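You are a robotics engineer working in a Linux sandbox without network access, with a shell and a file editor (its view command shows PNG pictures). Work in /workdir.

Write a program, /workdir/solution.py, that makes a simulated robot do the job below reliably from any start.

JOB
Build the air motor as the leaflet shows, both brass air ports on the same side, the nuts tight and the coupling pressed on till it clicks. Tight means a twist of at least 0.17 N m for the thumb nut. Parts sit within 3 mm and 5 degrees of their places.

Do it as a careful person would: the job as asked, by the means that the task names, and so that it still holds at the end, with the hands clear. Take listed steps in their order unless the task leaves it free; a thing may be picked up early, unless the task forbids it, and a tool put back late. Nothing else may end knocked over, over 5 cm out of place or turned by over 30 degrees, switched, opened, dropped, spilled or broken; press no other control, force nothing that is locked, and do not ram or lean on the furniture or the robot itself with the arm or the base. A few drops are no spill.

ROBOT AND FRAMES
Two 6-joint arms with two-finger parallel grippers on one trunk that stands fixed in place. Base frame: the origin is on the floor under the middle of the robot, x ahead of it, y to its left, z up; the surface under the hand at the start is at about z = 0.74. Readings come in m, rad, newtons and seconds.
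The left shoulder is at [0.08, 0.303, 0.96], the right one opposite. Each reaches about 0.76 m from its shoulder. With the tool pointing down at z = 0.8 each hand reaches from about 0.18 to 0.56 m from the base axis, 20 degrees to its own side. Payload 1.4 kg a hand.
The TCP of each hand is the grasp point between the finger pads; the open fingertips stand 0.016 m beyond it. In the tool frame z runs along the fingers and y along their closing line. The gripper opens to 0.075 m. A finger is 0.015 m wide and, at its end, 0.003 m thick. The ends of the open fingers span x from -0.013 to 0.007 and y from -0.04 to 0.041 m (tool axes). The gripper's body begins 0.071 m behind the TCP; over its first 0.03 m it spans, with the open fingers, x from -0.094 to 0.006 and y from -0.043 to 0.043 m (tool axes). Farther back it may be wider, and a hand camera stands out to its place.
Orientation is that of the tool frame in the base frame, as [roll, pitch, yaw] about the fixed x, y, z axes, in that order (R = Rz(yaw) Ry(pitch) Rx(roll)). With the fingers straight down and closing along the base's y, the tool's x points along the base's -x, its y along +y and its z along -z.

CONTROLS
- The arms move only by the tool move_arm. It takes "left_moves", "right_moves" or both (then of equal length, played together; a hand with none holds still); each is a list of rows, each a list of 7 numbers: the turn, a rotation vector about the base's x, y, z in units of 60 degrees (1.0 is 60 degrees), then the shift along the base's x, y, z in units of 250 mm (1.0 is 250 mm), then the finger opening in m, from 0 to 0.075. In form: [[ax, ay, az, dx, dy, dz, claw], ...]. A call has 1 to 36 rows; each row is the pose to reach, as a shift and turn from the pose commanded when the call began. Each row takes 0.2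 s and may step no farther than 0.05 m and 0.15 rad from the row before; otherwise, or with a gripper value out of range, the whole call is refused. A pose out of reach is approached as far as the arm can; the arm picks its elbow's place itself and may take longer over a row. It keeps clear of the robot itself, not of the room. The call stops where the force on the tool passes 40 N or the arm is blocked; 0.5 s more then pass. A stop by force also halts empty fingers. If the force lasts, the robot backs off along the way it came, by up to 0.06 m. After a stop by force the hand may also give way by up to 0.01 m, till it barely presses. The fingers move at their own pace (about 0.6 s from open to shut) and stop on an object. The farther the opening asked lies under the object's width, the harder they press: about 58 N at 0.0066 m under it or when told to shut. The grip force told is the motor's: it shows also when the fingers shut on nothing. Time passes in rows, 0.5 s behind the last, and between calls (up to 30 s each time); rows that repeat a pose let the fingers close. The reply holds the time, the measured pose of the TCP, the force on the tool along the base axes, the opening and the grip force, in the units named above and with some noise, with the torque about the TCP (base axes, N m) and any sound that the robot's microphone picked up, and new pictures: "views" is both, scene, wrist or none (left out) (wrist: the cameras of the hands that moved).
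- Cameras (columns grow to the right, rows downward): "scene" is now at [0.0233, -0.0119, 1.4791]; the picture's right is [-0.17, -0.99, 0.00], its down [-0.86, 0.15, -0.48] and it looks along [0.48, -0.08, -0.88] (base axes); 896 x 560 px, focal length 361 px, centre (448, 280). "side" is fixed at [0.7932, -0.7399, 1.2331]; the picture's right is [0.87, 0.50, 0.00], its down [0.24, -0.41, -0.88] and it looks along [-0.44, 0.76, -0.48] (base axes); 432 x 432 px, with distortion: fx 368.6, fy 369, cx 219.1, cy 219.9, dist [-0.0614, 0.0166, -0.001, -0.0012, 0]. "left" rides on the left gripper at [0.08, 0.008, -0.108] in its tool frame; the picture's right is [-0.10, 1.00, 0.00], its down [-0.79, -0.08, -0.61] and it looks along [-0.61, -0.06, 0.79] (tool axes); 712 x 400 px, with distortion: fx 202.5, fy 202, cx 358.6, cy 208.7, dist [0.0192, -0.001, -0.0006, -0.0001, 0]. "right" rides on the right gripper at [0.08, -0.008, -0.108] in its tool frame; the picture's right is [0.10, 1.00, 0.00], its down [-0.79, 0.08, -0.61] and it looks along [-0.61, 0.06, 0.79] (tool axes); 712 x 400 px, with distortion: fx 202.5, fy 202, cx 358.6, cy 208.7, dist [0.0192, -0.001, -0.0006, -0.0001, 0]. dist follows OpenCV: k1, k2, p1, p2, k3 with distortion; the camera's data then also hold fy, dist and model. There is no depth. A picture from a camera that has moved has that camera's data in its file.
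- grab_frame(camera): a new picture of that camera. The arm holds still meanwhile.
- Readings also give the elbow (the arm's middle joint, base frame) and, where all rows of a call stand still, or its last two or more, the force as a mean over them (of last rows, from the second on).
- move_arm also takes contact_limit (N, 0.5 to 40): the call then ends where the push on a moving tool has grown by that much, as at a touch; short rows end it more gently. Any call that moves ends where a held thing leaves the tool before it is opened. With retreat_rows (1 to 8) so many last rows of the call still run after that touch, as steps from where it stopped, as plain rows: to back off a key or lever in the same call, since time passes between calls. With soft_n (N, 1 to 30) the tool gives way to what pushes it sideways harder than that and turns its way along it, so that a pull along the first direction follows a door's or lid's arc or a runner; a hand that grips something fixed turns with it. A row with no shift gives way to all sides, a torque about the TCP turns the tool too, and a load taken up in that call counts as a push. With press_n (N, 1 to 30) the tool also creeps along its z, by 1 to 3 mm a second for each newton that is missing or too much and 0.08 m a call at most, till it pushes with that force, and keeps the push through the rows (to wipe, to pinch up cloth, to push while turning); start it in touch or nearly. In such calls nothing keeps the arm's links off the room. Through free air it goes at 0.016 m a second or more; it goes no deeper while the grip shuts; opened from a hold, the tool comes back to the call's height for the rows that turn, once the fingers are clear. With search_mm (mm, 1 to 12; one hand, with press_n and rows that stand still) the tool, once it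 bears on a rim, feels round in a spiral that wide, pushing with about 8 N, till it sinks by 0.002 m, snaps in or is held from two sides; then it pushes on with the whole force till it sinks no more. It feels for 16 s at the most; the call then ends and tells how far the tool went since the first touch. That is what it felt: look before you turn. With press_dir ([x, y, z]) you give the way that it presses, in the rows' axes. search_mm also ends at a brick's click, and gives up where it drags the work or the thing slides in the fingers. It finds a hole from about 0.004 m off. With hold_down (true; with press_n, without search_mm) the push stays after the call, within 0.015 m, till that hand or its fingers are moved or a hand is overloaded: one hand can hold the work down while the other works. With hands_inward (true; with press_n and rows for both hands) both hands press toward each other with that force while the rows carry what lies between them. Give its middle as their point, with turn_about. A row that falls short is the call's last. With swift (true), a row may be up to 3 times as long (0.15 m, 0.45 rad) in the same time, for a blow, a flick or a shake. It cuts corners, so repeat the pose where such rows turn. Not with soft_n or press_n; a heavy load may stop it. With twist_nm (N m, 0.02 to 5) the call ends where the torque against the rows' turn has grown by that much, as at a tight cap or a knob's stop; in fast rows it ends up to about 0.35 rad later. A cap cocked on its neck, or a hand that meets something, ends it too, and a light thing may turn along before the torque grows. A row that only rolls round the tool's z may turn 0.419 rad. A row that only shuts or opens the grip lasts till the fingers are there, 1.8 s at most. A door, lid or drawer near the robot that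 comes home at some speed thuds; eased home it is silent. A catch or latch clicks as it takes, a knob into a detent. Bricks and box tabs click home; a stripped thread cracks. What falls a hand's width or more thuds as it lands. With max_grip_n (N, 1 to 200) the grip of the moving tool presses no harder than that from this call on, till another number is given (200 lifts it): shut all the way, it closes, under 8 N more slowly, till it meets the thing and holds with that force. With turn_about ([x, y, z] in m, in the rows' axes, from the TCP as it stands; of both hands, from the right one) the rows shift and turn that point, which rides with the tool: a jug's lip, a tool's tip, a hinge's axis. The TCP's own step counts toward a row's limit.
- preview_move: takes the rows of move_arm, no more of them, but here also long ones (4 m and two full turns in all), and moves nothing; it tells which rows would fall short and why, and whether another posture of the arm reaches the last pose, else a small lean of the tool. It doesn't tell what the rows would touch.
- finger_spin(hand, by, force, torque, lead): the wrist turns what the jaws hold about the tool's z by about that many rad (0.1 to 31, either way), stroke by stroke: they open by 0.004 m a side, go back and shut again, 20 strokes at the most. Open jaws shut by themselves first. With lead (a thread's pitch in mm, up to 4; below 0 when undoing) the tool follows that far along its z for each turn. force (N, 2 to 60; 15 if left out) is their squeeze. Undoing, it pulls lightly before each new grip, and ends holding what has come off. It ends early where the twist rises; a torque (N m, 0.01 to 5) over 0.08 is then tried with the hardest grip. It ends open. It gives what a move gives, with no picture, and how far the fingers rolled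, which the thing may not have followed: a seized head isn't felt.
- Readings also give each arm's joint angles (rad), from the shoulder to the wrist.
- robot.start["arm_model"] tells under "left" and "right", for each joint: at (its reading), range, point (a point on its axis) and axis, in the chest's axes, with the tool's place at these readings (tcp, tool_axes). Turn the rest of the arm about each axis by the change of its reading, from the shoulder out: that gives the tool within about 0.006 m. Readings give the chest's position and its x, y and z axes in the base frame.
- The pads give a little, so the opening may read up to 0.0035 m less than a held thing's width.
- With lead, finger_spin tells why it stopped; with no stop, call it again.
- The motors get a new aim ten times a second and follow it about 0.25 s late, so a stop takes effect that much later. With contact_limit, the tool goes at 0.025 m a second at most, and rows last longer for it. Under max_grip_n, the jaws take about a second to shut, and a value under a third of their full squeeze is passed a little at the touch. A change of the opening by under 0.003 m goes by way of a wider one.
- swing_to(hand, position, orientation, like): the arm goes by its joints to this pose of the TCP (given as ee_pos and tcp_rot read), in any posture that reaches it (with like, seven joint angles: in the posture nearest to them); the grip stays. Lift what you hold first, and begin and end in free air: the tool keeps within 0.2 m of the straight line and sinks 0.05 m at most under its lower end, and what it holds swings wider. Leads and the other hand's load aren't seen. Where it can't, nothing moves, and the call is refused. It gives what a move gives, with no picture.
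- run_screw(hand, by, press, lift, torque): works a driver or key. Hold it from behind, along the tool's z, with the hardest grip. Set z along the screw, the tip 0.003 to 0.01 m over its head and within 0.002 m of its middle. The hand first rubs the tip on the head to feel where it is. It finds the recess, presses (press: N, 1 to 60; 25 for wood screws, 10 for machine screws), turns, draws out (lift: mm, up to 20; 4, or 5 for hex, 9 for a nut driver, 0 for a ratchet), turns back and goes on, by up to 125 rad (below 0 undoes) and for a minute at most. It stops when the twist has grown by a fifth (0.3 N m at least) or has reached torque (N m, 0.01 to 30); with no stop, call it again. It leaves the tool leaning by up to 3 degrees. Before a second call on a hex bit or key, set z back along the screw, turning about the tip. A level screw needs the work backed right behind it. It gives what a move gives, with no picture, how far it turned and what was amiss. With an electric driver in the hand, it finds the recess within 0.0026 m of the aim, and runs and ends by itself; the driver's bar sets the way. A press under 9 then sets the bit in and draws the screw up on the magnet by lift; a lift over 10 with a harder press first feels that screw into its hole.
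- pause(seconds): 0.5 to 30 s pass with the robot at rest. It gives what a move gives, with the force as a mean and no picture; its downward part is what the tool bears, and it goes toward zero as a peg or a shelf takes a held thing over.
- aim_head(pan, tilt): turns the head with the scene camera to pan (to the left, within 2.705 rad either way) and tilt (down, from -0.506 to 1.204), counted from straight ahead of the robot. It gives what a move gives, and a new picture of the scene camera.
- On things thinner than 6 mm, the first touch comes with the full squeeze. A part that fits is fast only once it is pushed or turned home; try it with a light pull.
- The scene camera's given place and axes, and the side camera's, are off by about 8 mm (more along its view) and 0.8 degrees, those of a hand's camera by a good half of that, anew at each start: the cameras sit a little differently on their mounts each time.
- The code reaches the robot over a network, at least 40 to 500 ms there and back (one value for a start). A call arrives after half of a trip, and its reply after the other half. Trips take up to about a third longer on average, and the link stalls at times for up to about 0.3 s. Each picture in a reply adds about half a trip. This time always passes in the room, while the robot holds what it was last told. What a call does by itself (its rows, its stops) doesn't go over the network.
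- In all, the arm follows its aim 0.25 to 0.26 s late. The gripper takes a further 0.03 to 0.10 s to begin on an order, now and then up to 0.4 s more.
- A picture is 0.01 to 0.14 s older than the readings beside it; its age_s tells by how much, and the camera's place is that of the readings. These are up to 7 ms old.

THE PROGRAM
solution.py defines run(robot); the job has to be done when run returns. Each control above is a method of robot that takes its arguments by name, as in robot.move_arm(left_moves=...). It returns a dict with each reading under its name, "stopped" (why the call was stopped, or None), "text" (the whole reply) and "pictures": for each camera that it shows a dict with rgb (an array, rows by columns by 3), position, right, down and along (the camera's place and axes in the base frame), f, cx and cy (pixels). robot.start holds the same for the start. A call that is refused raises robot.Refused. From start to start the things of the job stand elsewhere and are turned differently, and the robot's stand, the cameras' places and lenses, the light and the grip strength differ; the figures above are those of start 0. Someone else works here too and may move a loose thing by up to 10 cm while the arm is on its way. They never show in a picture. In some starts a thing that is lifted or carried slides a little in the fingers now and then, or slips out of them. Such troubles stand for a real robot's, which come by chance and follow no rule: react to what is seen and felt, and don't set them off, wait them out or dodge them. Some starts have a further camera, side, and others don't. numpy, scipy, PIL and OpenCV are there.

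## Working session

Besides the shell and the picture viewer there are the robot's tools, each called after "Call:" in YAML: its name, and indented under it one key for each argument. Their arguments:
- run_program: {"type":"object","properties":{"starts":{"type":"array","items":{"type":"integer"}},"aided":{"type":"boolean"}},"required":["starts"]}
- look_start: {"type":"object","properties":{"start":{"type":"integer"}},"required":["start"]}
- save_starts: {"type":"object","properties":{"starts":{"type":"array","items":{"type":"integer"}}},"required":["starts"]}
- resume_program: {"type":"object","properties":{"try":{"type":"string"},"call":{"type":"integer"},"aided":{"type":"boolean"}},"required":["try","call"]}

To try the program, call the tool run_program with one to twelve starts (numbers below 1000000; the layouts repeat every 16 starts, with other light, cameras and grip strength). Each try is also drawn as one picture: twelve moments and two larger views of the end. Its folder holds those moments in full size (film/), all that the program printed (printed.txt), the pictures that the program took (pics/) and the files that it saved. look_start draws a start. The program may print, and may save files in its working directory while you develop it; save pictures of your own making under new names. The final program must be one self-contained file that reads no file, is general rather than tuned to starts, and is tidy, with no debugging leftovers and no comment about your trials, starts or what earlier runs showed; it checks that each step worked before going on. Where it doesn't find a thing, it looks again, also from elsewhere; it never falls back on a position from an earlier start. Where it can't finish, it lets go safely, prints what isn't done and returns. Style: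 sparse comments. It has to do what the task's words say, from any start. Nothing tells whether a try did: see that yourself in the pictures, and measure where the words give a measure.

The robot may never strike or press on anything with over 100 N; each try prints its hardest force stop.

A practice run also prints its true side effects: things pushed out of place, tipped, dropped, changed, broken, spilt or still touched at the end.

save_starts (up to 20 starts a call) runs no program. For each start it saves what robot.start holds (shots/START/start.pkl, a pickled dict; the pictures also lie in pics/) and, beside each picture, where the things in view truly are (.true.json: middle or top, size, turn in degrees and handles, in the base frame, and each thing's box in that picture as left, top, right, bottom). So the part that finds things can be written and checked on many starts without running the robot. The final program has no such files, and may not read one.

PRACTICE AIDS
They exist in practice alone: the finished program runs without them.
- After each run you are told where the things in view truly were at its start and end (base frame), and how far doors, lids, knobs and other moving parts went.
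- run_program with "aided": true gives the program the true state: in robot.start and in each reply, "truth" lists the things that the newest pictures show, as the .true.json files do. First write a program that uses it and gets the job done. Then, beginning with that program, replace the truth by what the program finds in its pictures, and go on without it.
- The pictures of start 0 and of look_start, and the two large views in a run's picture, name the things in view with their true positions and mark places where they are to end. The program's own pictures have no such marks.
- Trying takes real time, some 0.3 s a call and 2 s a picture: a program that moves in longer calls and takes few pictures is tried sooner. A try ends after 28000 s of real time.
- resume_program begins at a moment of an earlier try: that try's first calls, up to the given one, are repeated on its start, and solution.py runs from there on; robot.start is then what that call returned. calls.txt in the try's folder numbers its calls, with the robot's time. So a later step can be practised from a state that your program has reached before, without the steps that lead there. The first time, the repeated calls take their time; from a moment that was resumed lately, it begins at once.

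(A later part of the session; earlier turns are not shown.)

View /workdir/w/sc1.png

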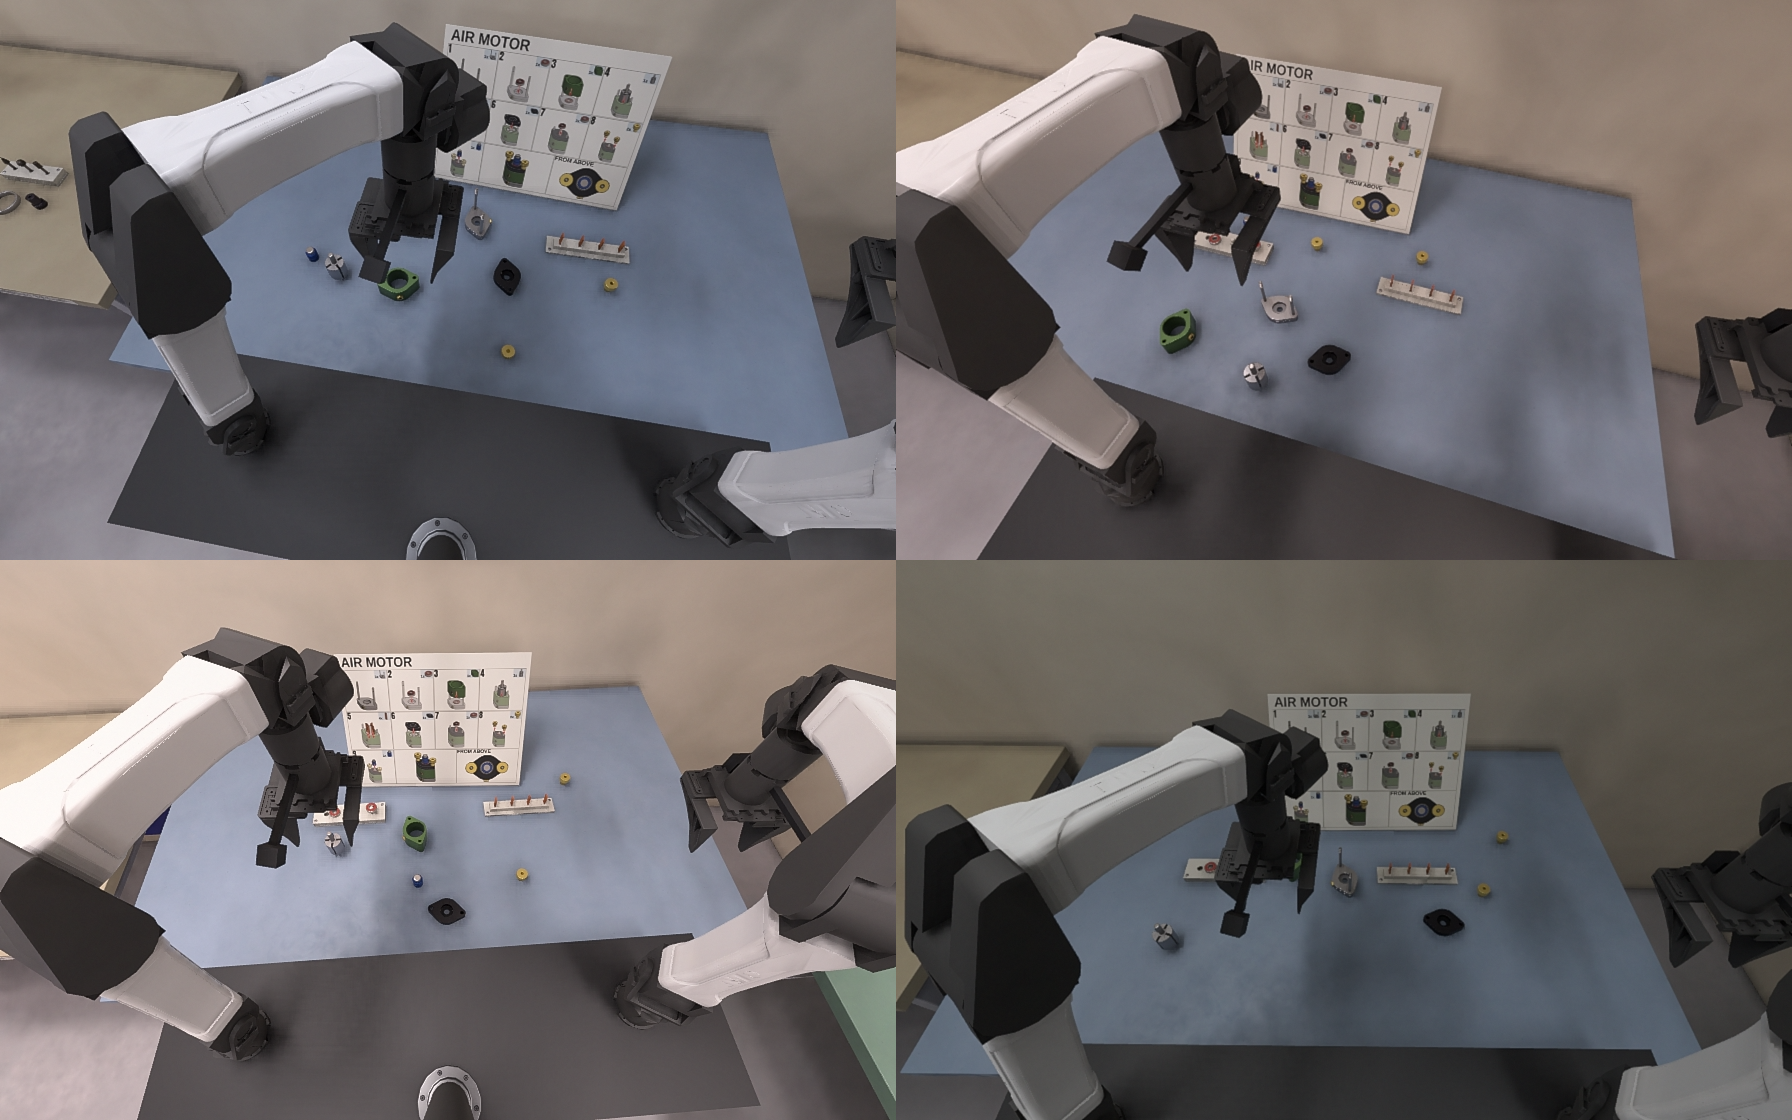

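View /workdir/w/sc2.png

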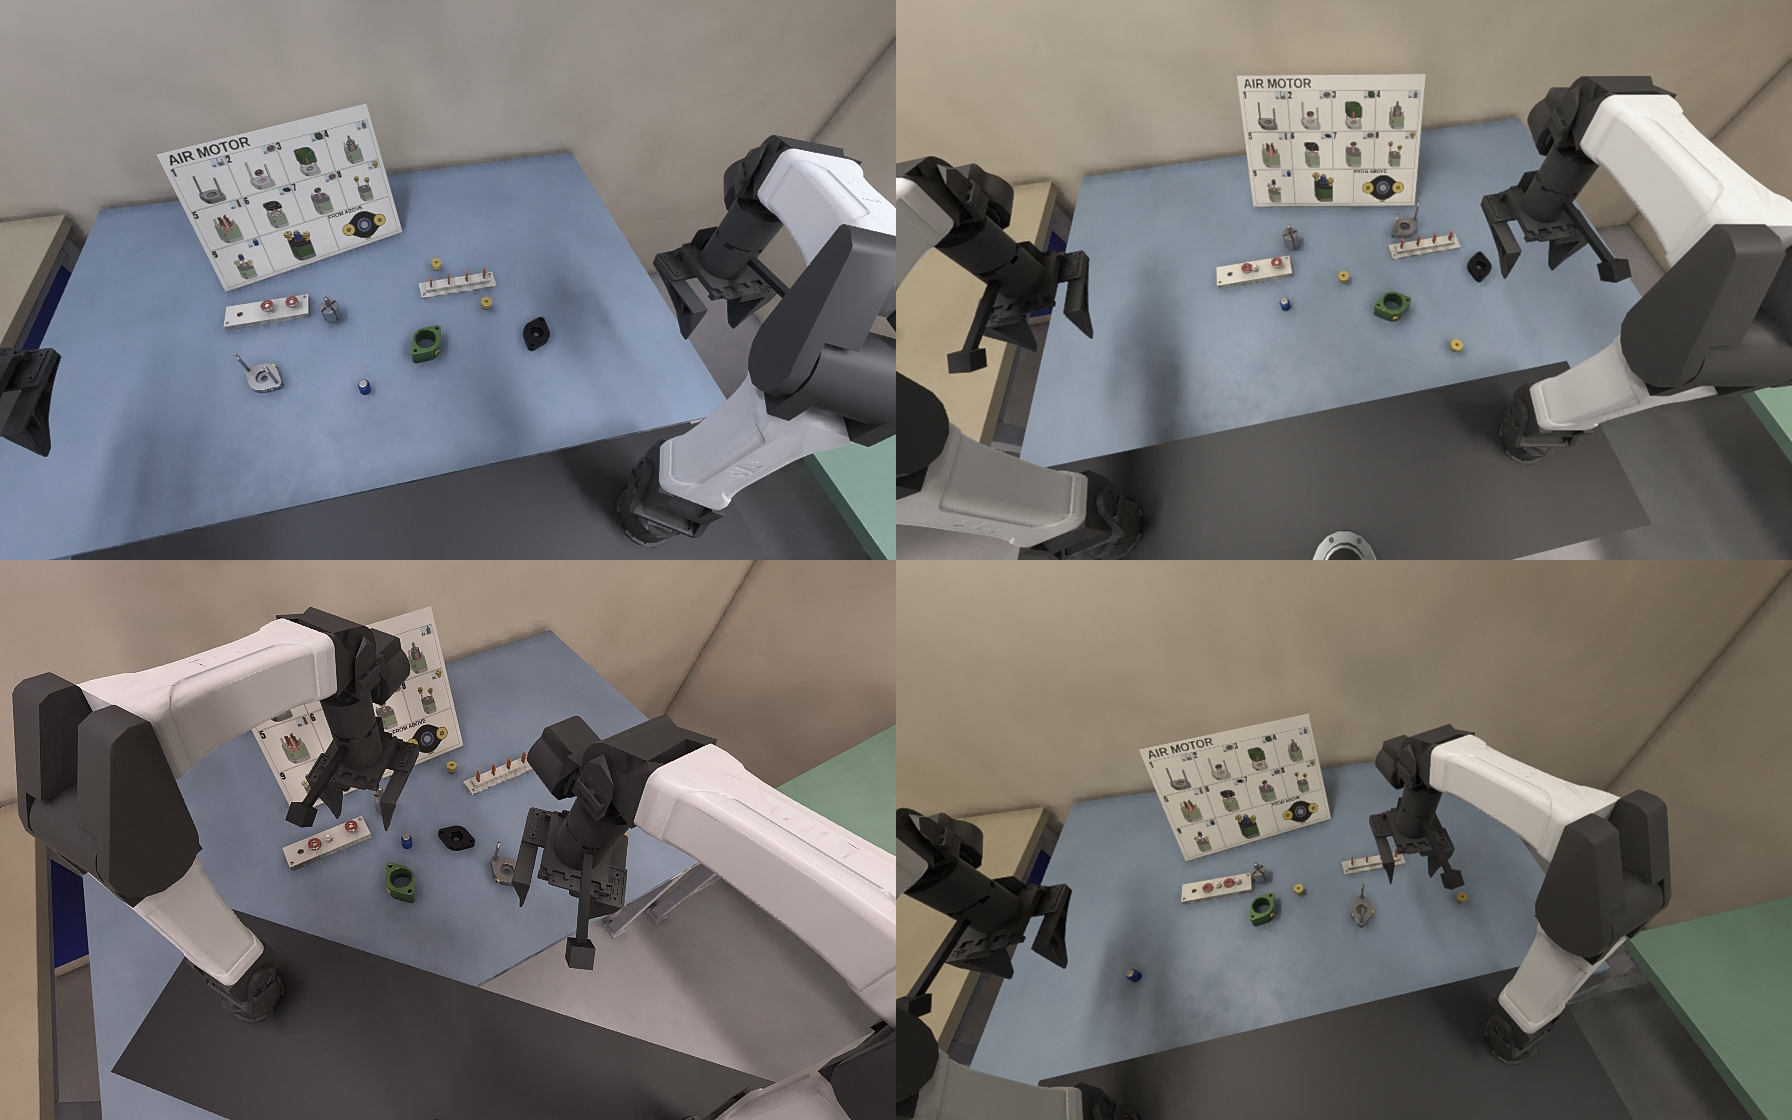

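View /workdir/w/sc3.png

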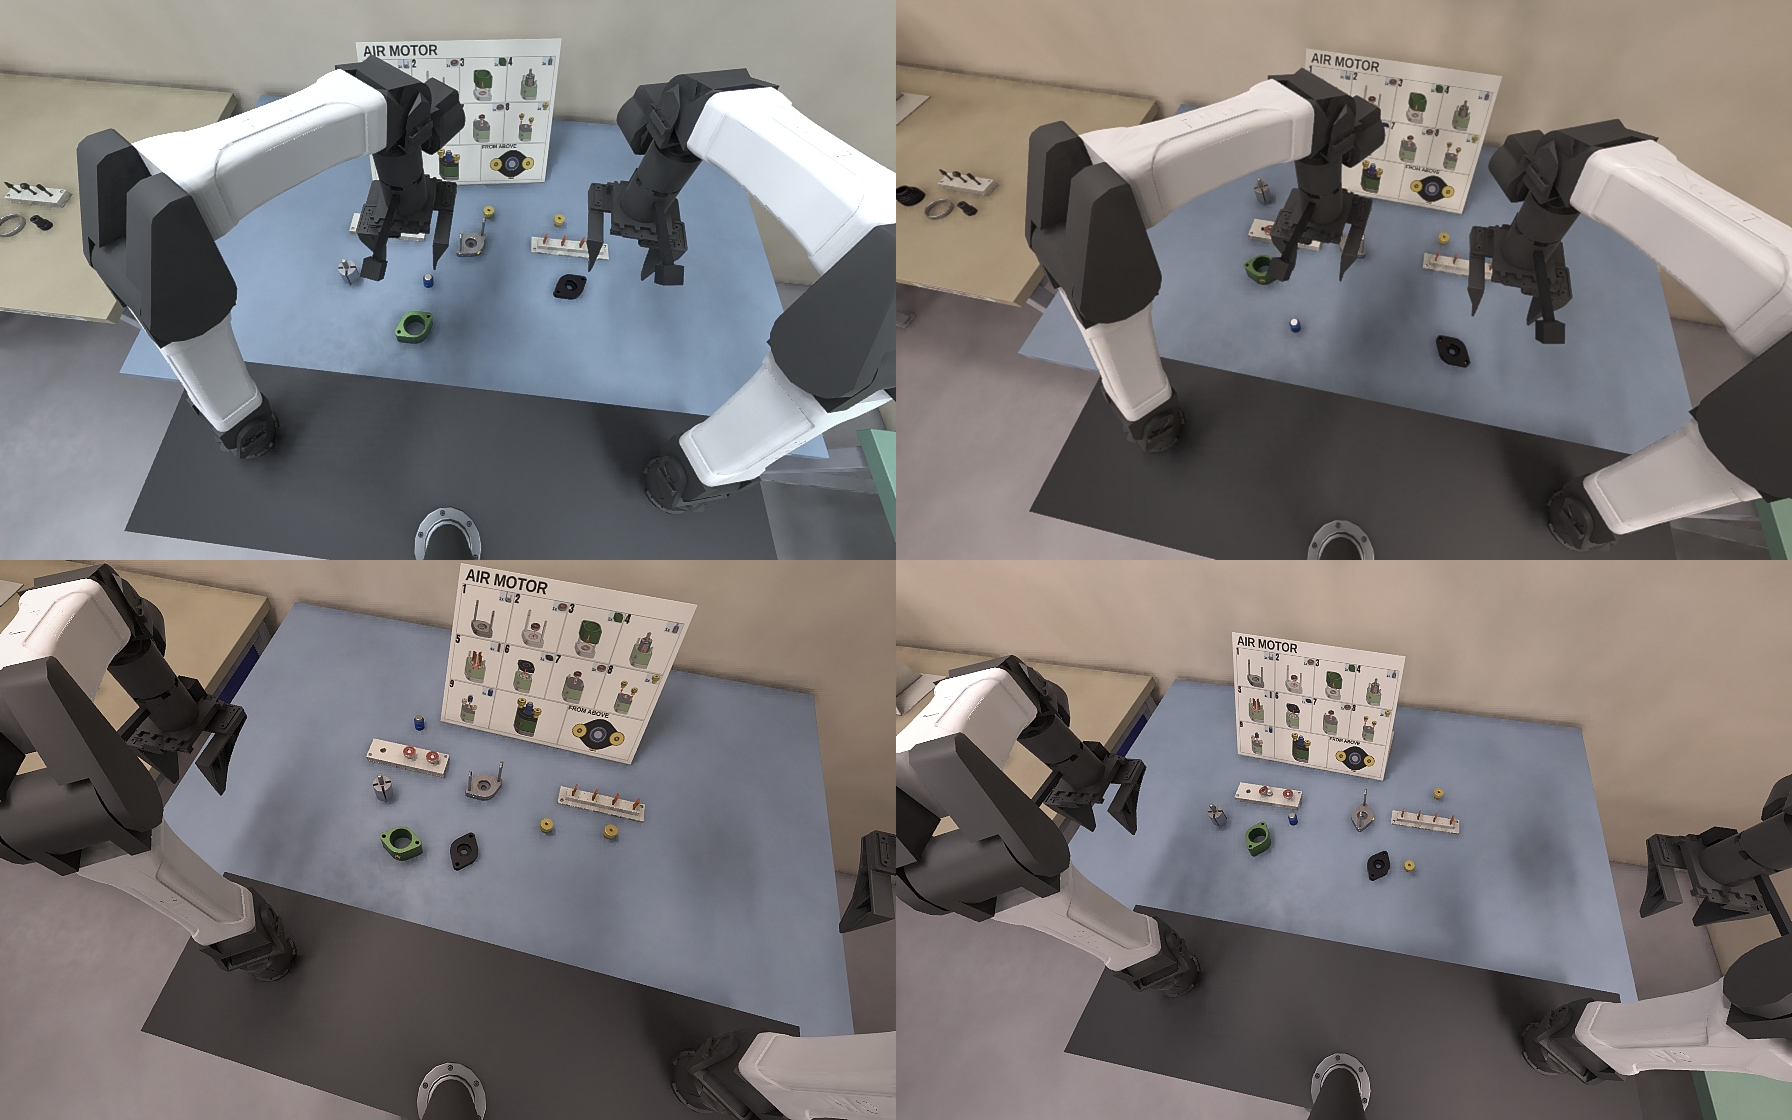

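```bash
cd /workdir; mkdir -p dev; cat > dev/exlib.py <<'EOF'
import numpy as np, pickle, time, os
from scipy.spatial.transform import Rotation as Rot
LOG=[]
def rpy(r): return Rot.from_euler('xyz',r).as_matrix()
def Rz(a): return Rot.from_euler('z',a).as_matrix()
def Ry(a): return Rot.from_euler('y',a).as_matrix()
def Rx(a): return Rot.from_euler('x',a).as_matrix()
DOWN=np.diag([-1.,1,-1])
def keep(kind,r,**kw):
    d={k:v for k,v in r.items()}
    d['kind']=kind; d.update(kw); LOG.append(d); return r
def dump(name='log.pkl'):
    pickle.dump(LOG,open(name,'wb'))
class Arm:
    def __init__(s,robot,h):
        s.r=robot; s.h=h; st=robot.start
        s.p=np.array(st[h+'_ee_pos']); s.R=rpy(st[h+'_tcp_rot']); s.g=0.075; s.last=st
    def go(s,p=None,R=None,g=None,step=0.04,astep=0.14,hold=0,views='none',**kw):
        p=s.p if p is None else np.array(p,float); R=s.R if R is None else R; g=s.g if g is None else g
        while True:
            rv=Rot.from_matrix(R@s.R.T).as_rotvec(); d=p-s.p
            n=max(1,int(np.ceil(max(np.linalg.norm(d)/step,np.linalg.norm(rv)/astep))))
            m=min(n,36-hold)
            rows=[list(rv*(i+1)/n/np.radians(60))+list(d*(i+1)/n/0.25)+[g] for i in range(m)]
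            rows+=[rows[-1]]*hold
            rows=[[float(x) for x in r] for r in rows]
            a={s.h+'_moves':rows}; a.update(kw)
            if m==n and views!='none': a['views']=views
            t=time.time()
            r=s.r.move_arm(**a)
            s.p=s.p+d*m/n; s.R=Rot.from_rotvec(rv*m/n).as_matrix()@s.R; s.g=g; s.last=r
            keep('move',r,hand=s.h,cp=s.p.copy(),cR=s.R.copy(),wall=time.time()-t)
            if m==n or r['stopped']: break
        e=np.array(r[s.h+'_ee_pos'])-s.p; er=Rot.from_matrix(rpy(r[s.h+'_tcp_rot'])@s.R.T).as_rotvec()
        print('%6.1f %s cmd %s err mm %s deg %s F %s gap %.4f %s wall %.1f'%(r['clock'],s.h[0],np.round(s.p,4),np.round(e*1000,1),np.round(np.degrees(er),1),r[s.h+'_wrist_force'],r[s.h+'_finger_gap'],r['stopped'],time.time()-t))
        return r
    def pic(s,tag='',cam=None):
        t=time.time(); r=s.r.grab_frame(camera=cam or s.h); keep('pic',r,hand=s.h,tag=tag,wall=time.time()-t); return r
EOF
cat > dev/ex1.py <<'EOF'
def run(robot):
    keep('start',robot.start)
    print(os.getcwd(), os.listdir('.'))
    L=Arm(robot,'left'); R=Arm(robot,'right')
    T={}
    for t in robot.start['truth'] if isinstance(robot.start['truth'],list) else robot.start['truth']['things']:
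        T.setdefault(t['name'],[]).append(t)
    print(robot.start['truth'])
    def around(A,name,i,zs,yaws,back=0.0):
        c=np.array(T[name][i]['centre'])
        for z in zs:
            for y in yaws:
                Rr=Rz(np.radians(y))@DOWN
                A.go([c[0],c[1],z]-Rr[:,0]*back,Rr,hold=1); r=A.pic(name)
        A.go(A.p+[0,0,0.9-A.p[2]])
    for g in (0.075,0.05,0.025,0.0):
        R.go(g=g,hold=3); r=R.pic('finger')
    print(r['text'])
    R.go([0.398,-0.231,0.92],DOWN,g=0.075)
    around(R,'motor base',0,[0.86],[-80,-40,0,40,80],0.03)
    R.go([0.392,-0.086,0.9],DOWN)
    around(R,'drive coupling',0,[0.80],[0,60],0.02)
    R.go([0.235,-0.333,0.9],DOWN)
    around(R,'end plate',0,[0.79],[0,-60],0.04)
    R.go([0.52,-0.24,0.9],DOWN)
    around(R,'fibre vane',1,[0.82],[0,45,90],0.02)
    R.go([0.6,-0.325,0.9],DOWN)
    around(R,'thumb nut',1,[0.80],[0],0.02)
    R.go([0.27,-0.38,0.98],DOWN)
    L.go([0.491,-0.011,0.9],DOWN)
    around(L,'motor cylinder',0,[0.82],[-110,-60,0,50],0.04)
    L.go([0.525,0.145,0.9],DOWN)
    around(L,'ball bearing',0,[0.81],[0,-60],0.02)
    L.go([0.6,0.226,0.9],DOWN)
    around(L,'slotted rotor',0,[0.85],[0,50],0.0)
    L.go([0.55,0.0,0.98],DOWN); L.pic('leaflet')
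    dump()
EOF
cat dev/exlib.py dev/ex1.py > solution.py
```

```text
(no output)
```

Call:
run_program:
  starts: [0]
  aided: true

```text
start 0: the program ran to its end; ended at 81 s after 69 calls; force stops 0; side effects: none; picture: runs/002_start0/film.png
truly, at the start (base frame, m): motor base middle [0.398, -0.231, 0.781], turned 7.0 degrees; motor cylinder middle [0.491, -0.011, 0.76], turned -147.0 degrees; slotted rotor middle [0.643, 0.226, 0.779], turned -76.0 degrees; end plate middle [0.235, -0.333, 0.747], turned 13.0 degrees; ball bearing middle [0.525, 0.145, 0.77], turned -90.0 degrees; ball bearing middle [0.525, 0.095, 0.77], turned -90.0 degrees; fibre vane middle [0.52, -0.2, 0.765], turned 0.0 degrees; fibre vane middle [0.52, -0.24, 0.765], turned 0.0 degrees; fibre vane middle [0.52, -0.28, 0.765], turned 0.0 degrees; fibre vane middle [0.52, -0.32, 0.765], turned 0.0 degrees; thumb nut middle [0.624, -0.144, 0.753], turned -10.0 degrees; thumb nut middle [0.628, -0.325, 0.753], turned -129.0 degrees; drive coupling middle [0.392, -0.086, 0.756], turned 109.0 degrees
truly, at the end (base frame, m): motor base middle [0.398, -0.231, 0.781], turned 7.0 degrees; motor cylinder middle [0.491, -0.011, 0.76], turned -147.0 degrees; slotted rotor middle [0.643, 0.226, 0.779], turned -76.0 degrees; end plate middle [0.235, -0.333, 0.747], turned 13.0 degrees; ball bearing middle [0.525, 0.145, 0.77], turned -90.0 degrees; ball bearing middle [0.525, 0.095, 0.77], turned -90.0 degrees; fibre vane middle [0.52, -0.2, 0.765], turned 0.0 degrees; fibre vane middle [0.52, -0.24, 0.765], turned 0.0 degrees; fibre vane middle [0.52, -0.28, 0.765], turned 0.0 degrees; fibre vane middle [0.52, -0.32, 0.765], turned 0.0 degrees; thumb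 nut middle [0.624, -0.144, 0.753], turned -10.0 degrees; thumb nut middle [0.628, -0.325, 0.753], turned -129.0 degrees; drive coupling middle [0.392, -0.086, 0.756], turned 109.0 degrees; leaflet middle [0.788, -0.035, 0.873], turned -98.0 degrees
 0.0745 None wall 0.5
  47.7 r cmd [ 0.6   -0.325  0.9  ] err mm [-66.8  71.6   0.6] deg [-0.2 -0.8 62. ] F [-4.2, -0.7, 0.4] gap 0.0745 None wall 0.7
  48.7 r cmd [ 0.648 -0.325  0.8  ] err mm [-100.6   69.9   44.6] deg [ 0.6  1.3 61.8] F [0.3, 0.1, 0.2] gap 0.0745 None wall 0.5
  49.7 r cmd [ 0.648 -0.325  0.9  ] err mm [-96.1  71.6 -36.3] deg [-0.5 -1.4 62. ] F [7.0, 0.9, 0.0] gap 0.0745 None wall 0.4
  52.4 r cmd [ 0.27 -0.38  0.98] err mm [-71.8  72.8 -39.2] deg [-2.1 -6.2 62.1] F [5.0, -1.9, -0.4] gap 0.0741 None wall 1.0
  55.2 l cmd [ 0.491 -0.011  0.9  ] err mm [-43.1  86.4  18.5] deg [-0.1  0.  -0.1] F [-3.7, 2.3, -0.9] gap 0.0753 None wall 1.2
  58.9 l cmd [ 0.4773 -0.0486  0.82  ] err mm [-42.3  86.3  17.3] deg [-0.1  0.1  0.5] F [1.2, -0.6, -0.2] gap 0.0753 None wall 1.4
  61.4 l cmd [ 0.511  -0.0456  0.82  ] err mm [-48.3  89.1   8. ] deg [ 1.   1.7 -0.3] F [1.7, -1.0, -0.8] gap 0.0753 None wall 0.9
  62.6 l cmd [ 0.531 -0.011  0.82 ] err mm [-63.4  58.7  11.3] deg [ -0.    0.7 -51. ] F [3.4, -3.5, -1.2] gap 0.0753 None wall 0.5
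  65.0 l cmd [0.5167 0.0196 0.82  ] err mm [-58.   55.2  25.4] deg [  0.3  -2.1 -51. ] F [-11.8, 6.6, -0.6] gap 0.0753 None wall 1.0
  66.4 l cmd [0.5167 0.0196 0.9   ] err mm [-64.8  58.7  12.1] deg [  0.3   0.7 -50.8] F [9.3, -5.8, 2.3] gap 0.0753 None wall 0.5
  68.4 l cmd [0.525 0.145 0.9  ] err mm [-63.1  58.   11.3] deg [ -0.1   0.8 -50.4] F [2.5, -1.4, -1.3] gap 0.0753 None wall 0.8
  69.9 l cmd [0.545 0.145 0.81 ] err mm [-60.2  57.6  19.9] deg [ -0.1  -0.7 -50.4] F [-1.2, 0.4, 0.3] gap 0.0753 None wall 0.6
  72.5 l cmd [0.535  0.1277 0.81  ] err mm [-60.8  59.2  15.7] deg [ -0.3   0.1 -50.2] F [8.9, -3.2, -1.4] gap 0.0753 None wall 1.0
  73.9 l cmd [0.535  0.1277 0.9   ] err mm [-62.   58.8  11.8] deg [ -0.5   0.6 -50.4] F [-3.0, 1.6, -2.2] gap 0.0753 None wall 0.5
  76.0 l cmd [0.6   0.226 0.9  ] err mm [-81.6  35.1  12.8] deg [ -0.9   1.4 -64.8] F [-3.1, -0.1, -1.8] gap 0.0753 None wall 0.8
  76.8 l cmd [0.643 0.226 0.85 ] err mm [-105.9   34.6   52.7] deg [  0.3  -1.5 -64.9] F [6.1, -1.8, 1.9] gap 0.0753 None wall 0.4
  78.0 l cmd [0.643 0.226 0.85 ] err mm [-108.6   34.4   48. ] deg [   0.9   -1.2 -107.8] F [8.5, -2.5, 0.0] gap 0.0753 None wall 0.5
  79.0 l cmd [0.643 0.226 0.9  ] err mm [-109.9   34.6    0.8] deg [   0.4   -0.8 -107.8] F [11.7, -2.4, 0.8] gap 0.0753 None wall 0.4
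  80.6 l cmd [0.55 0.   0.98] err mm [-75.3 121.4 -28.2] deg [  0.   -2.7 -88.6] F [-9.1, 4.9, -3.3] gap 0.0753 None wall 0.7
```

```bash
cd /workdir; ls runs/002_start0 runs/002_start0/*/ | head -70; cut -c1-220 runs/002_start0/printed.txt | head -80; head -c 1500 runs/002_start0/calls.txt
```

```text
runs/002_start0:
calls.txt
film
film.png
log.pkl
pics
printed.txt
solution.py

runs/002_start0/film/:
00_0s.png
01_5s.png
02_18s.png
03_24s.png
04_29s.png
05_35s.png
06_46s.png
07_52s.png
08_59s.png
09_65s.png
10_78s.png
11_81s.png

runs/002_start0/pics/:
000_left.json
000_left.png
000_right.json
000_right.png
000_scene.json
000_scene.png
000_side.json
000_side.png
002_right.json
002_right.png
004_right.json
004_right.png
007_right.json
007_right.png
009_right.json
009_right.png
013_right.json
013_right.png
015_right.json
015_right.png
017_right.json
017_right.png
020_right.json
020_right.png
022_right.json
022_right.png
027_right.json
027_right.png
029_right.json
029_right.png
034_right.json
034_right.png
037_right.json
037_right.png
042_right.json
042_right.png
044_right.json
044_right.png
046_right.json
046_right.png
051_right.json
051_right.png
058_left.json
058_left.png
060_left.json
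060_left.png
/workdir/runs/002_start0 ['.link', 'solution.py', 'printed.txt', 'pics']
[{'name': 'motor base', 'centre': [0.398, -0.231, 0.781], 'size': [0.08, 0.057, 0.082], 'yaw': 7.0, 'tilt': 0, 'foot_top_z': [0.74, 0.822]}, {'name': 'motor cylinder', 'centre': [0.491, -0.011, 0.76], 'size': [0.08, 0.05
   1.4 r cmd [ 0.2662 -0.3755  0.9777] err mm [0.  0.1 0. ] deg [0. 0. 0.] F [0.6, 0.1, -0.3] gap 0.0751 None wall 0.5
   3.2 r cmd [ 0.2662 -0.3755  0.9777] err mm [0.  0.2 0. ] deg [0. 0. 0.] F [0.1, 0.4, 0.6] gap 0.0500 None wall 0.6
   5.1 r cmd [ 0.2662 -0.3755  0.9777] err mm [0.  0.2 0. ] deg [0. 0. 0.] F [0.0, 0.2, -0.2] gap 0.0250 None wall 0.6
   6.9 r cmd [ 0.2662 -0.3755  0.9777] err mm [0.  0.2 0. ] deg [0. 0. 0.] F [-0.3, 0.1, 0.2] gap 0.0001 None wall 0.6
taken
   8.9 r cmd [ 0.398 -0.231  0.92 ] err mm [-2.6 -0.4  0.3] deg [0.4 0.3 0.2] F [-6.6, -1.3, -1.6] gap 0.0745 None wall 0.8
  11.7 r cmd [ 0.4032 -0.2605  0.86  ] err mm [-0.   0.6 -0.8] deg [-0.2  0.5  0.4] F [1.7, 0.1, 0.2] gap 0.0745 None wall 1.0
  13.7 r cmd [ 0.421  -0.2503  0.86  ] err mm [ 0.1 -0.5  0.2] deg [ 0.2  0.1 -0.3] F [-7.6, -0.9, 0.2] gap 0.0745 None wall 0.7
  15.8 r cmd [ 0.428 -0.231  0.86 ] err mm [-0.2 -0.5  0.1] deg [-0.  -0.1 -0.3] F [4.8, 0.3, -0.1] gap 0.0745 None wall 0.7
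  17.8 r cmd [ 0.421  -0.2117  0.86  ] err mm [-0.2 -0.8 -1.5] deg [-0.   0.2 -0.2] F [0.8, 0.9, -0.7] gap 0.0745 None wall 0.7
  19.8 r cmd [ 0.4032 -0.2015  0.86  ] err mm [-0.8 -0.5 -1.6] deg [-0.2  0.1 -0.4] F [2.3, 0.1, -0.2] gap 0.0745 None wall 0.7
  21.0 r cmd [ 0.4032 -0.2015  0.9   ] err mm [-0.8 -0.5 -2.1] deg [-0.2  0.1 -0.4] F [-1.0, -1.0, -1.8] gap 0.0745 None wall 0.4
  23.6 r cmd [ 0.392 -0.086  0.9  ] err mm [-0.3 -0.4  0.9] deg [ 0.1 -0.2 -0. ] F [-1.5, -1.1, 0.0] gap 0.0745 None wall 0.9
  25.0 r cmd [ 0.412 -0.086  0.8  ] err mm [-0.1  1.8  3.1] deg [ 0.2 -0.4 -0.1] F [-2.0, -0.4, 0.6] gap 0.0745 None wall 0.7
  27.6 r cmd [ 0.402  -0.0687  0.8   ] err mm [-0.6 -1.  -2.5] deg [-0.3  0.1 -0.2] F [1.9, 1.1, -0.8] gap 0.0745 None wall 0.9
  29.0 r cmd [ 0.402  -0.0687  0.9   ] err mm [-0.8 -1.3 -3.5] deg [-0.4  0.3 -0.1] F [-5.7, -4.0, -2.5] gap 0.0745 None wall 0.5
  31.2 r cmd [ 0.235 -0.333  0.9  ] err mm [ 1.3  0.  -0.6] deg [-0.3 -0.5 -0.1] F [2.9, 0.1, 1.1] gap 0.0745 None wall 0.9
  32.6 r cmd [ 0.275 -0.333  0.79 ] err mm [ 0.6 -0.6  1.5] deg [-0.3 -0.4  0.1] F [1.1, -1.2, 0.6] gap 0.0745 None wall 0.5
  35.3 r cmd [ 0.255  -0.3676  0.79  ] err mm [-0.2 -0.3  0. ] deg [-0.2 -0.   0.1] F [0.5, 1.1, 1.8] gap 0.0745 None wall 0.9
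  36.7 r cmd [ 0.255  -0.3676  0.9   ] err mm [-0.1  0.9 -1.7] deg [-0.1  0.2  0.1] F [-0.5, 0.4, -2.6] gap 0.0745 None wall 0.5
  39.0 r cmd [ 0.52 -0.24  0.9 ] err mm [-12.9  -4.8  -1.6] deg [-0.1  1.  -2.3] F [-3.1, -0.7, 0.6] gap 0.0745 None wall 0.9
  40.4 r cmd [ 0.54 -0.24  0.82] err mm [-9.7 -3.6  1.8] deg [ 0.1 -0.3 -2.3] F [0.3, -0.6, 0.9] gap 0.0745 None wall 0.6
  42.6 r cmd [ 0.5341 -0.2259  0.82  ] err mm [-9.  -4.8 -3. ] deg [-0.1  0.2 -2.1] F [4.2, 1.4, -0.6] gap 0.0745 None wall 0.9
  44.8 r cmd [ 0.52 -0.22  0.82] err mm [-10.3  -4.2  -3.5] deg [ 0.   0.5 -2.1] F [-8.3, -2.6, 0.1] gap 0.0745 None wall 0.9
  46.3 r cmd [ 0.52 -0.22  0.9 ] err mm [-10.5  -4.2  -4.7] deg [-0.1  0.7 -2.1] F [-6.8, -2.8, -1.4] gap 0.0745 None wall 0.5
  47.7 r cmd [ 0.6   -0.325  0.9  ] err mm [-66.8  71.6   0.6] deg [-0.2 -0.8 62. ] F [-4.2, -0.7, 0.4] gap 0.0745 None wall 0.7
  48.7 r cmd [ 0.648 -0.325  0.8  ] err mm [-100.6   69.9   44.6] deg [ 0.6  1.3 61.8] F [0.3, 0.1, 0.2] gap 0.0745 None wall 0.5
  49.7 r cmd [ 0.648 -0.325  0.9  ] err mm [-96.1  71.6 -36.3] deg [-0.5 -1.4 62. ] F [7.0, 0.9, 0.0] gap 0.0745 None wall 0.4
  52.4 r cmd [ 0.27 -0.38  0.98] err mm [-71.8  72.8 -39.2] deg [-2.1 -6.2 62.1] F [5.0, -1.9, -0.4] gap 0.0741 None wall 1.0
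  55.2 l cmd [ 0.491 -0.011  0.9  ] err mm [-43.1  86.4  18.5] deg [-0.1  0.  -0.1] F [-3.7, 2.3, -0.9] gap 0.0753 None wall 1.2
  58.9 l cmd [ 0.4773 -0.0486  0.82  ] err mm [-42.3  86.3  17.3] deg [-0.1  0.1  0.5] F [1.2, -0.6, -0.2] gap 0.0753 None wall 1.4
  61.4 l cmd [ 0.511  -0.0456  0.82  ] err mm [-48.3  89.1   8. ] deg [ 1.   1.7 -0.3] F [1.7, -1.0, -0.8] gap 0.0753 None wall 0.9
  62.6 l cmd [ 0.531 -0.011  0.82 ] err mm [-63.4  58.7  11.3] deg [ -0.    0.7 -51. ] F [3.4, -3.5, -1.2] gap 0.0753 None wall 0.5
  65.0 l cmd [0.5167 0.0196 0.82  ] err mm [-58.   55.2  25.4] deg [  0.3  -2.1 -51. ] F [-11.8, 6.6, -0.6] gap 0.0753 None wall 1.0
  66.4 l cmd [0.5167 0.0196 0.9   ] err mm [-64.8  58.7  12.1] deg [  0.3   0.7 -50.8] F [9.3, -5.8, 2.3] gap 0.0753 None wall 0.5
  68.4 l cmd [0.525 0.145 0.9  ] err mm [-63.1  58.   11.3] deg [ -0.1   0.8 -50.4] F [2.5, -1.4, -1.3] gap 0.0753 None wall 0.8
  69.9 l cmd [0.545 0.145 0.81 ] err mm [-60.2  57.6  19.9] deg [ -0.1  -0.7 -50.4] F [-1.2, 0.4, 0.3] gap 0.0753 None wall 0.6
  72.5 l cmd [0.535  0.1277 0.81  ] err mm [-60.8  59.2  15.7] deg [ -0.3   0.1 -50.2] F [8.9, -3.2, -1.4] gap 0.0753 None wall 1.0
  73.9 l cmd [0.535  0.1277 0.9   ] err mm [-62.   58.8  11.8] deg [ -0.5   0.6 -50.4] F [-3.0, 1.6, -2.2] gap 0.0753 None wall 0.5
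  76.0 l cmd [0.6   0.226 0.9  ] err mm [-81.6  35.1  12.8] deg [ -0.9   1.4 -64.8] F [-3.1, -0.1, -1.8] gap 0.0753 None wall 0.8
  76.8 l cmd [0.643 0.226 0.85 ] err mm [-105.9   34.6   52.7] deg [  0.3  -1.5 -64.9] F [6.1, -1.8, 1.9] gap 0.0753 None wall 0.4
  78.0 l cmd [0.643 0.226 0.85 ] err mm [-108.6   34.4   48. ] deg [   0.9   -1.2 -107.8] F [8.5, -2.5, 0.0] gap 0.0753 None wall 0.5
  79.0 l cmd [0.643 0.226 0.9  ] err mm [-109.9   34.6    0.8] deg [   0.4   -0.8 -107.8] F [11.7, -2.4, 0.8] gap 0.0753 None wall 0.4
  80.6 l cmd [0.55 0.   0.98] err mm [-75.3 121.4 -28.2] deg [  0.   -2.7 -88.6] F [-9.1, 4.9, -3.3] gap 0.0753 None wall 0.7
1 1.4 s move_arm
2 1.6 s grab_frame
3 3.2 s move_arm
4 3.4 s grab_frame
5 5.1 s move_arm
6 5.2 s grab_frame
7 6.9 s move_arm
8 7.0 s grab_frame
9 8.9 s move_arm
10 11.7 s move_arm
11 11.8 s grab_frame
12 13.7 s move_arm
13 13.8 s grab_frame
14 15.8 s move_arm
15 15.9 s grab_frame
16 17.8 s move_arm
17 17.9 s grab_frame
18 19.8 s move_arm
19 19.9 s grab_frame
20 21.0 s move_arm
21 23.6 s move_arm
22 25.0 s move_arm
23 25.1 s grab_frame
24 27.6 s move_arm
25 27.7 s grab_frame
26 29.0 s move_arm
27 31.2 s move_arm
28 32.6 s move_arm
29 32.8 s grab_frame
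30 35.3 s move_arm
31 35.4 s grab_frame
32 36.7 s move_arm
33 39.0 s move_arm
34 40.4 s move_arm
35 40.5 s grab_frame
36 42.6 s move_arm
37 42.7 s grab_frame
38 44.8 s move_arm
39 45.0 s grab_frame
40 46.3 s move_arm
41 47.7 s move_arm
42 48.7 s move_arm
43 48.8 s grab_frame
44 49.7 s move_arm
45 52.4 s move_arm
46 55.2 s move_arm
47 58.9 s move_arm
48 59.0 s grab_frame
49 61.4 s move_arm
50 61.5 s grab_frame
51 62.6 s move_arm
52 62.7 s grab_frame
53 65.0 s move_arm
54 65.1 s grab_frame
55 66.4 s move_arm
56 68.4 s move_arm
57 69.9 s move_arm
58 70.0 s grab_frame
59 72.5 s move_arm
60 72.6 s grab_frame
61 73.9 s move_arm
62 76.0 s move_arm
63 76.8 s move_arm
64 76.9 s grab_frame
65 78.0 s move_arm
66 78.1 s grab_frame
67 79.0 s move_arm
68 80.6 s move_arm
69 80.8 s grab_frame
```

```bash
cd /workdir; python3 -c "
import pickle,numpy as np
L=pickle.load(open('runs/002_start0/log.pkl','rb'))
for i in (33,41,46):
    print(L[i]['text']); print('--')
print(L[2].keys(), L[2]['wall'])
print(L[0]['arm_model'])
for i,l in enumerate(L):
    if l['kind']=='move' and i>30: print(i,l[l['hand']+'_joint angles'],l[l['hand']+'_ee_pos'])
" | cut -c1-600
```

```text
clock: 39.0
left_ee_pos: [0.3186, 0.3479, 0.9791]
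left_tcp_rot: [3.136, 0.005, -3.136]
left_wrist_force: [-0.3, -0.1, -0.1]
left_torque: [-0.04, -0.01, 0.03]
left_finger_gap: 0.0753
left_finger_force: 0.1
left_joint angles: [-0.155, 0.124, 0.0, 1.696, 1.314, 1.574, -0.15]
left_elbow: [0.1121, 0.3062, 1.2232]
right_ee_pos: [0.5071, -0.2448, 0.8984]
right_tcp_rot: [-3.14, -0.018, 3.102]
right_wrist_force: [-3.1, -0.7, 0.6]
right_torque: [0.0, 0.04, -0.01]
right_finger_gap: 0.0745
right_finger_force: 0.1
right_joint angles: [0.108, 1.066, 0.0, 0.545, 1.55, 1.571, 0.148]
right_elbow: [0.307, -0.271, 1.0881]
right hand out of reach, approached as far as the arm can: row 8 (row 8: joint 4 at its end (1 is at the shoulder); short by 0.01 m and 0.035 rad)
right joints allow a turn about the tool's z of: [1.92, -2.269]
chest position: [0.0001, -0.0, 0.96]
chest axes: [[1.0, 0.0, 0.0], [0.0, 1.0, 0.0], [0.0, 0.0, 1.0]]
head pan, tilt: [-0.171, 1.068]
--
clock: 47.7
left_ee_pos: [0.3187, 0.3479, 0.9791]
left_tcp_rot: [3.136, 0.005, -3.136]
left_wrist_force: [-0.3, 0.1, -0.5]
left_torque: [0.0, 0.0, -0.03]
left_finger_gap: 0.0753
left_finger_force: 0.1
left_joint angles: [-0.155, 0.124, 0.0, 1.696, 1.314, 1.574, -0.15]
left_elbow: [0.1121, 0.3062, 1.2232]
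right_ee_pos: [0.5332, -0.2534, 0.9006]
right_tcp_rot: [-3.131, 0.01, -2.059]
right_wrist_force: [-4.2, -0.7, 0.4]
right_torque: [-0.05, 0.0, 0.08]
right_finger_gap: 0.0745
right_finger_force: 0.0
right_joint angles: [0.171, 1.068, 0.0, 0.529, 1.532, 1.569, -0.911]
right_elbow: [0.3088, -0.255, 1.0858]
right hand out of reach, approached as far as the arm can: row 4 (row 4: joint 4 at its end (1 is at the shoulder); short by 0.007 m and 0.07 rad)
right joints allow a turn about the tool's z of: [0.0, -1.047]
chest position: [0.0001, -0.0, 0.96]
chest axes: [[1.0, 0.0, 0.0], [0.0, 1.0, 0.0], [0.0, 0.0, 1.0]]
head pan, tilt: [-0.171, 1.068]
--
clock: 55.2
left_ee_pos: [0.4479, 0.0754, 0.9185]
left_tcp_rot: [-3.14, 0.0, 3.14]
left_wrist_force: [-3.7, 2.3, -0.9]
left_torque: [0.02, 0.04, -0.06]
left_finger_gap: 0.0753
left_finger_force: 0.1
left_joint angles: [0.48, 0.986, 0.0, 0.614, 1.541, 1.571, 0.478]
left_elbow: [0.2724, 0.1865, 1.1065]
left hand out of reach, approached as far as the arm can: row 9 (row 9: joint 4 at its end (1 is at the shoulder); short by 0.024 m and 0.0 rad)
right_ee_pos: [0.1764, -0.3118, 0.9373]
right_tcp_rot: [-3.129, 0.01, -2.058]
right_wrist_force: [-0.8, 0.2, -4.1]
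right_torque: [0.03, -0.03, 0.01]
right_finger_gap: 0.0746
right_finger_force: 0.1
right_joint angles: [0.194, -0.543, 0.0, 2.386, 1.283, 1.569, -0.89]
right_elbow: [-0.0566, -0.3204, 1.1848]
left joints allow a turn about the tool's z of: [0.175, -1.571]
chest position: [0.0001, -0.0, 0.96]
chest axes: [[1.0, 0.0, 0.0], [0.0, 1.0, 0.0], [0.0, 0.0, 1.0]]
head pan, tilt: [-0.171, 1.068]
--
dict_keys(['stopped', 'text', 'taken', 'truth', 'pictures', 'kind', 'hand', 'tag', 'wall']) 1.0006637573242188
{'left': {'at': [-0.15551, 0.12374, 0.0, 1.69716, 1.31441, 1.57446, -0.15062], 'range': [[-2.58309, 3.01942], [-1.53589, 2.05949], [0.0, 0.0], [0.03491, 3.05433], [-1.53589, 1.53589], [0.03491, 3.10669], [-2.05949, 2.05949]], 'point': [[0.06, 0.3, -0.0409], [0.0798, 0.3031, 0.0], [0.0798, 0.3031, 0.0], [0.1119, 0.3081, 0.262], [0.3611, 0.3472, 0.2595], [0.4006, 0.3534, 0.1857], [0.3618, 0.3475, 0.1502]], 'axis': [[0.0, 0.0, -1.0], [-0.1549, 0.9879, 0.0], [0.0, 0.0, 0.0], [-0.1549, 0.9879, 0.0], [-0.1549, 0.9879, 0.0], [0.9879, 0.1549, 0.0063], [-0.0057, -0.0046, 1.0]], 'slides': [False, False,
32 [-0.447, -0.063, 0.0, 2.217, 0.99, 1.574, 0.599] [0.2549, -0.3667, 0.8983]
33 [0.108, 1.066, 0.0, 0.545, 1.55, 1.571, 0.148] [0.5071, -0.2448, 0.8984]
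34 [0.106, 1.176, 0.0, 0.632, 1.328, 1.571, 0.145] [0.5303, -0.2436, 0.8218]
36 [0.197, 1.11, 0.0, 0.78, 1.253, 1.571, -0.553] [0.5251, -0.2307, 0.817]
38 [0.258, 0.895, 0.0, 1.19, 1.063, 1.569, -1.276] [0.5097, -0.2242, 0.8165]
40 [0.258, 0.845, 0.0, 0.965, 1.344, 1.569, -1.276] [0.5095, -0.2242, 0.8953]
41 [0.171, 1.068, 0.0, 0.529, 1.532, 1.569, -0.911] [0.5332, -0.2534, 0.9006]
42 [0.162, 1.302, 0.0, 0.295, 1.569, 1.569, -0.916] [0.5474, -0.2551, 0.8446]
44 [0.164, 1.21, 0.0, 0.396, 1.511, 1.571, -0.916] [0.5519, -0.2534, 0.8637]
45 [0.195, -0.543, 0.0, 2.367, 1.21, 1.569, -0.89] [0.1982, -0.3072, 0.9408]
46 [0.48, 0.986, 0.0, 0.614, 1.541, 1.571, 0.478] [0.4479, 0.0754, 0.9185]
47 [0.698, 0.885, 0.0, 1.124, 1.134, 1.567, -1.213] [0.435, 0.0377, 0.8373]
49 [0.607, 1.34, 0.0, 0.286, 1.55, 1.571, -0.445] [0.4627, 0.0435, 0.828]
51 [0.581, 1.319, 0.0, 0.311, 1.524, 1.569, -0.309] [0.4676, 0.0477, 0.8313]
53 [0.475, 0.963, 0.0, 0.941, 1.201, 1.576, 0.456] [0.4587, 0.0748, 0.8454]
55 [0.473, 1.031, 0.0, 0.555, 1.569, 1.576, 0.459] [0.4519, 0.0783, 0.9121]
56 [0.295, 0.75, 0.0, 1.068, 1.337, 1.571, -0.585] [0.4619, 0.203, 0.9113]
57 [0.281, 0.878, 0.0, 1.162, 1.089, 1.567, -0.599] [0.4848, 0.2026, 0.8299]
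59 [0.367, 0.717, 0.0, 1.47, 0.956, 1.566, -1.557] [0.4742, 0.1869, 0.8257]
61 [0.368, 0.639, 0.0, 1.248, 1.264, 1.564, -1.559] [0.473, 0.1865, 0.9118]
62 [0.162, 1.011, 0.0, 0.592, 1.567, 1.566, -0.97] [0.5184, 0.2611, 0.9128]
63 [0.157, 1.051, 0.0, 0.55, 1.515, 1.566, -0.976] [0.5371, 0.2606, 0.9027]
65 [0.152, 1.073, 0.0, 0.524, 1.522, 1.566, -0.857] [0.5344, 0.2604, 0.898]
67 [0.152, 1.093, 0.0, 0.48, 1.557, 1.566, -0.857] [0.5331, 0.2606, 0.9008]
68 [0.487, 0.834, 0.0, 0.752, 1.513, 1.559, -1.059] [0.4747, 0.1214, 0.9518]
```

```bash
cd /workdir; python3 -c "
import cv2,numpy as np
ims=[cv2.imread(f'runs/002_start0/pics/{n}_right.png') for n in ('002','007','009','013','015','020')]
g=np.vstack([np.hstack(ims[0:2]),np.hstack(ims[2:4]),np.hstack(ims[4:6])])
cv2.imwrite('w/a.png',g)
"
```

```text
(no output)
```

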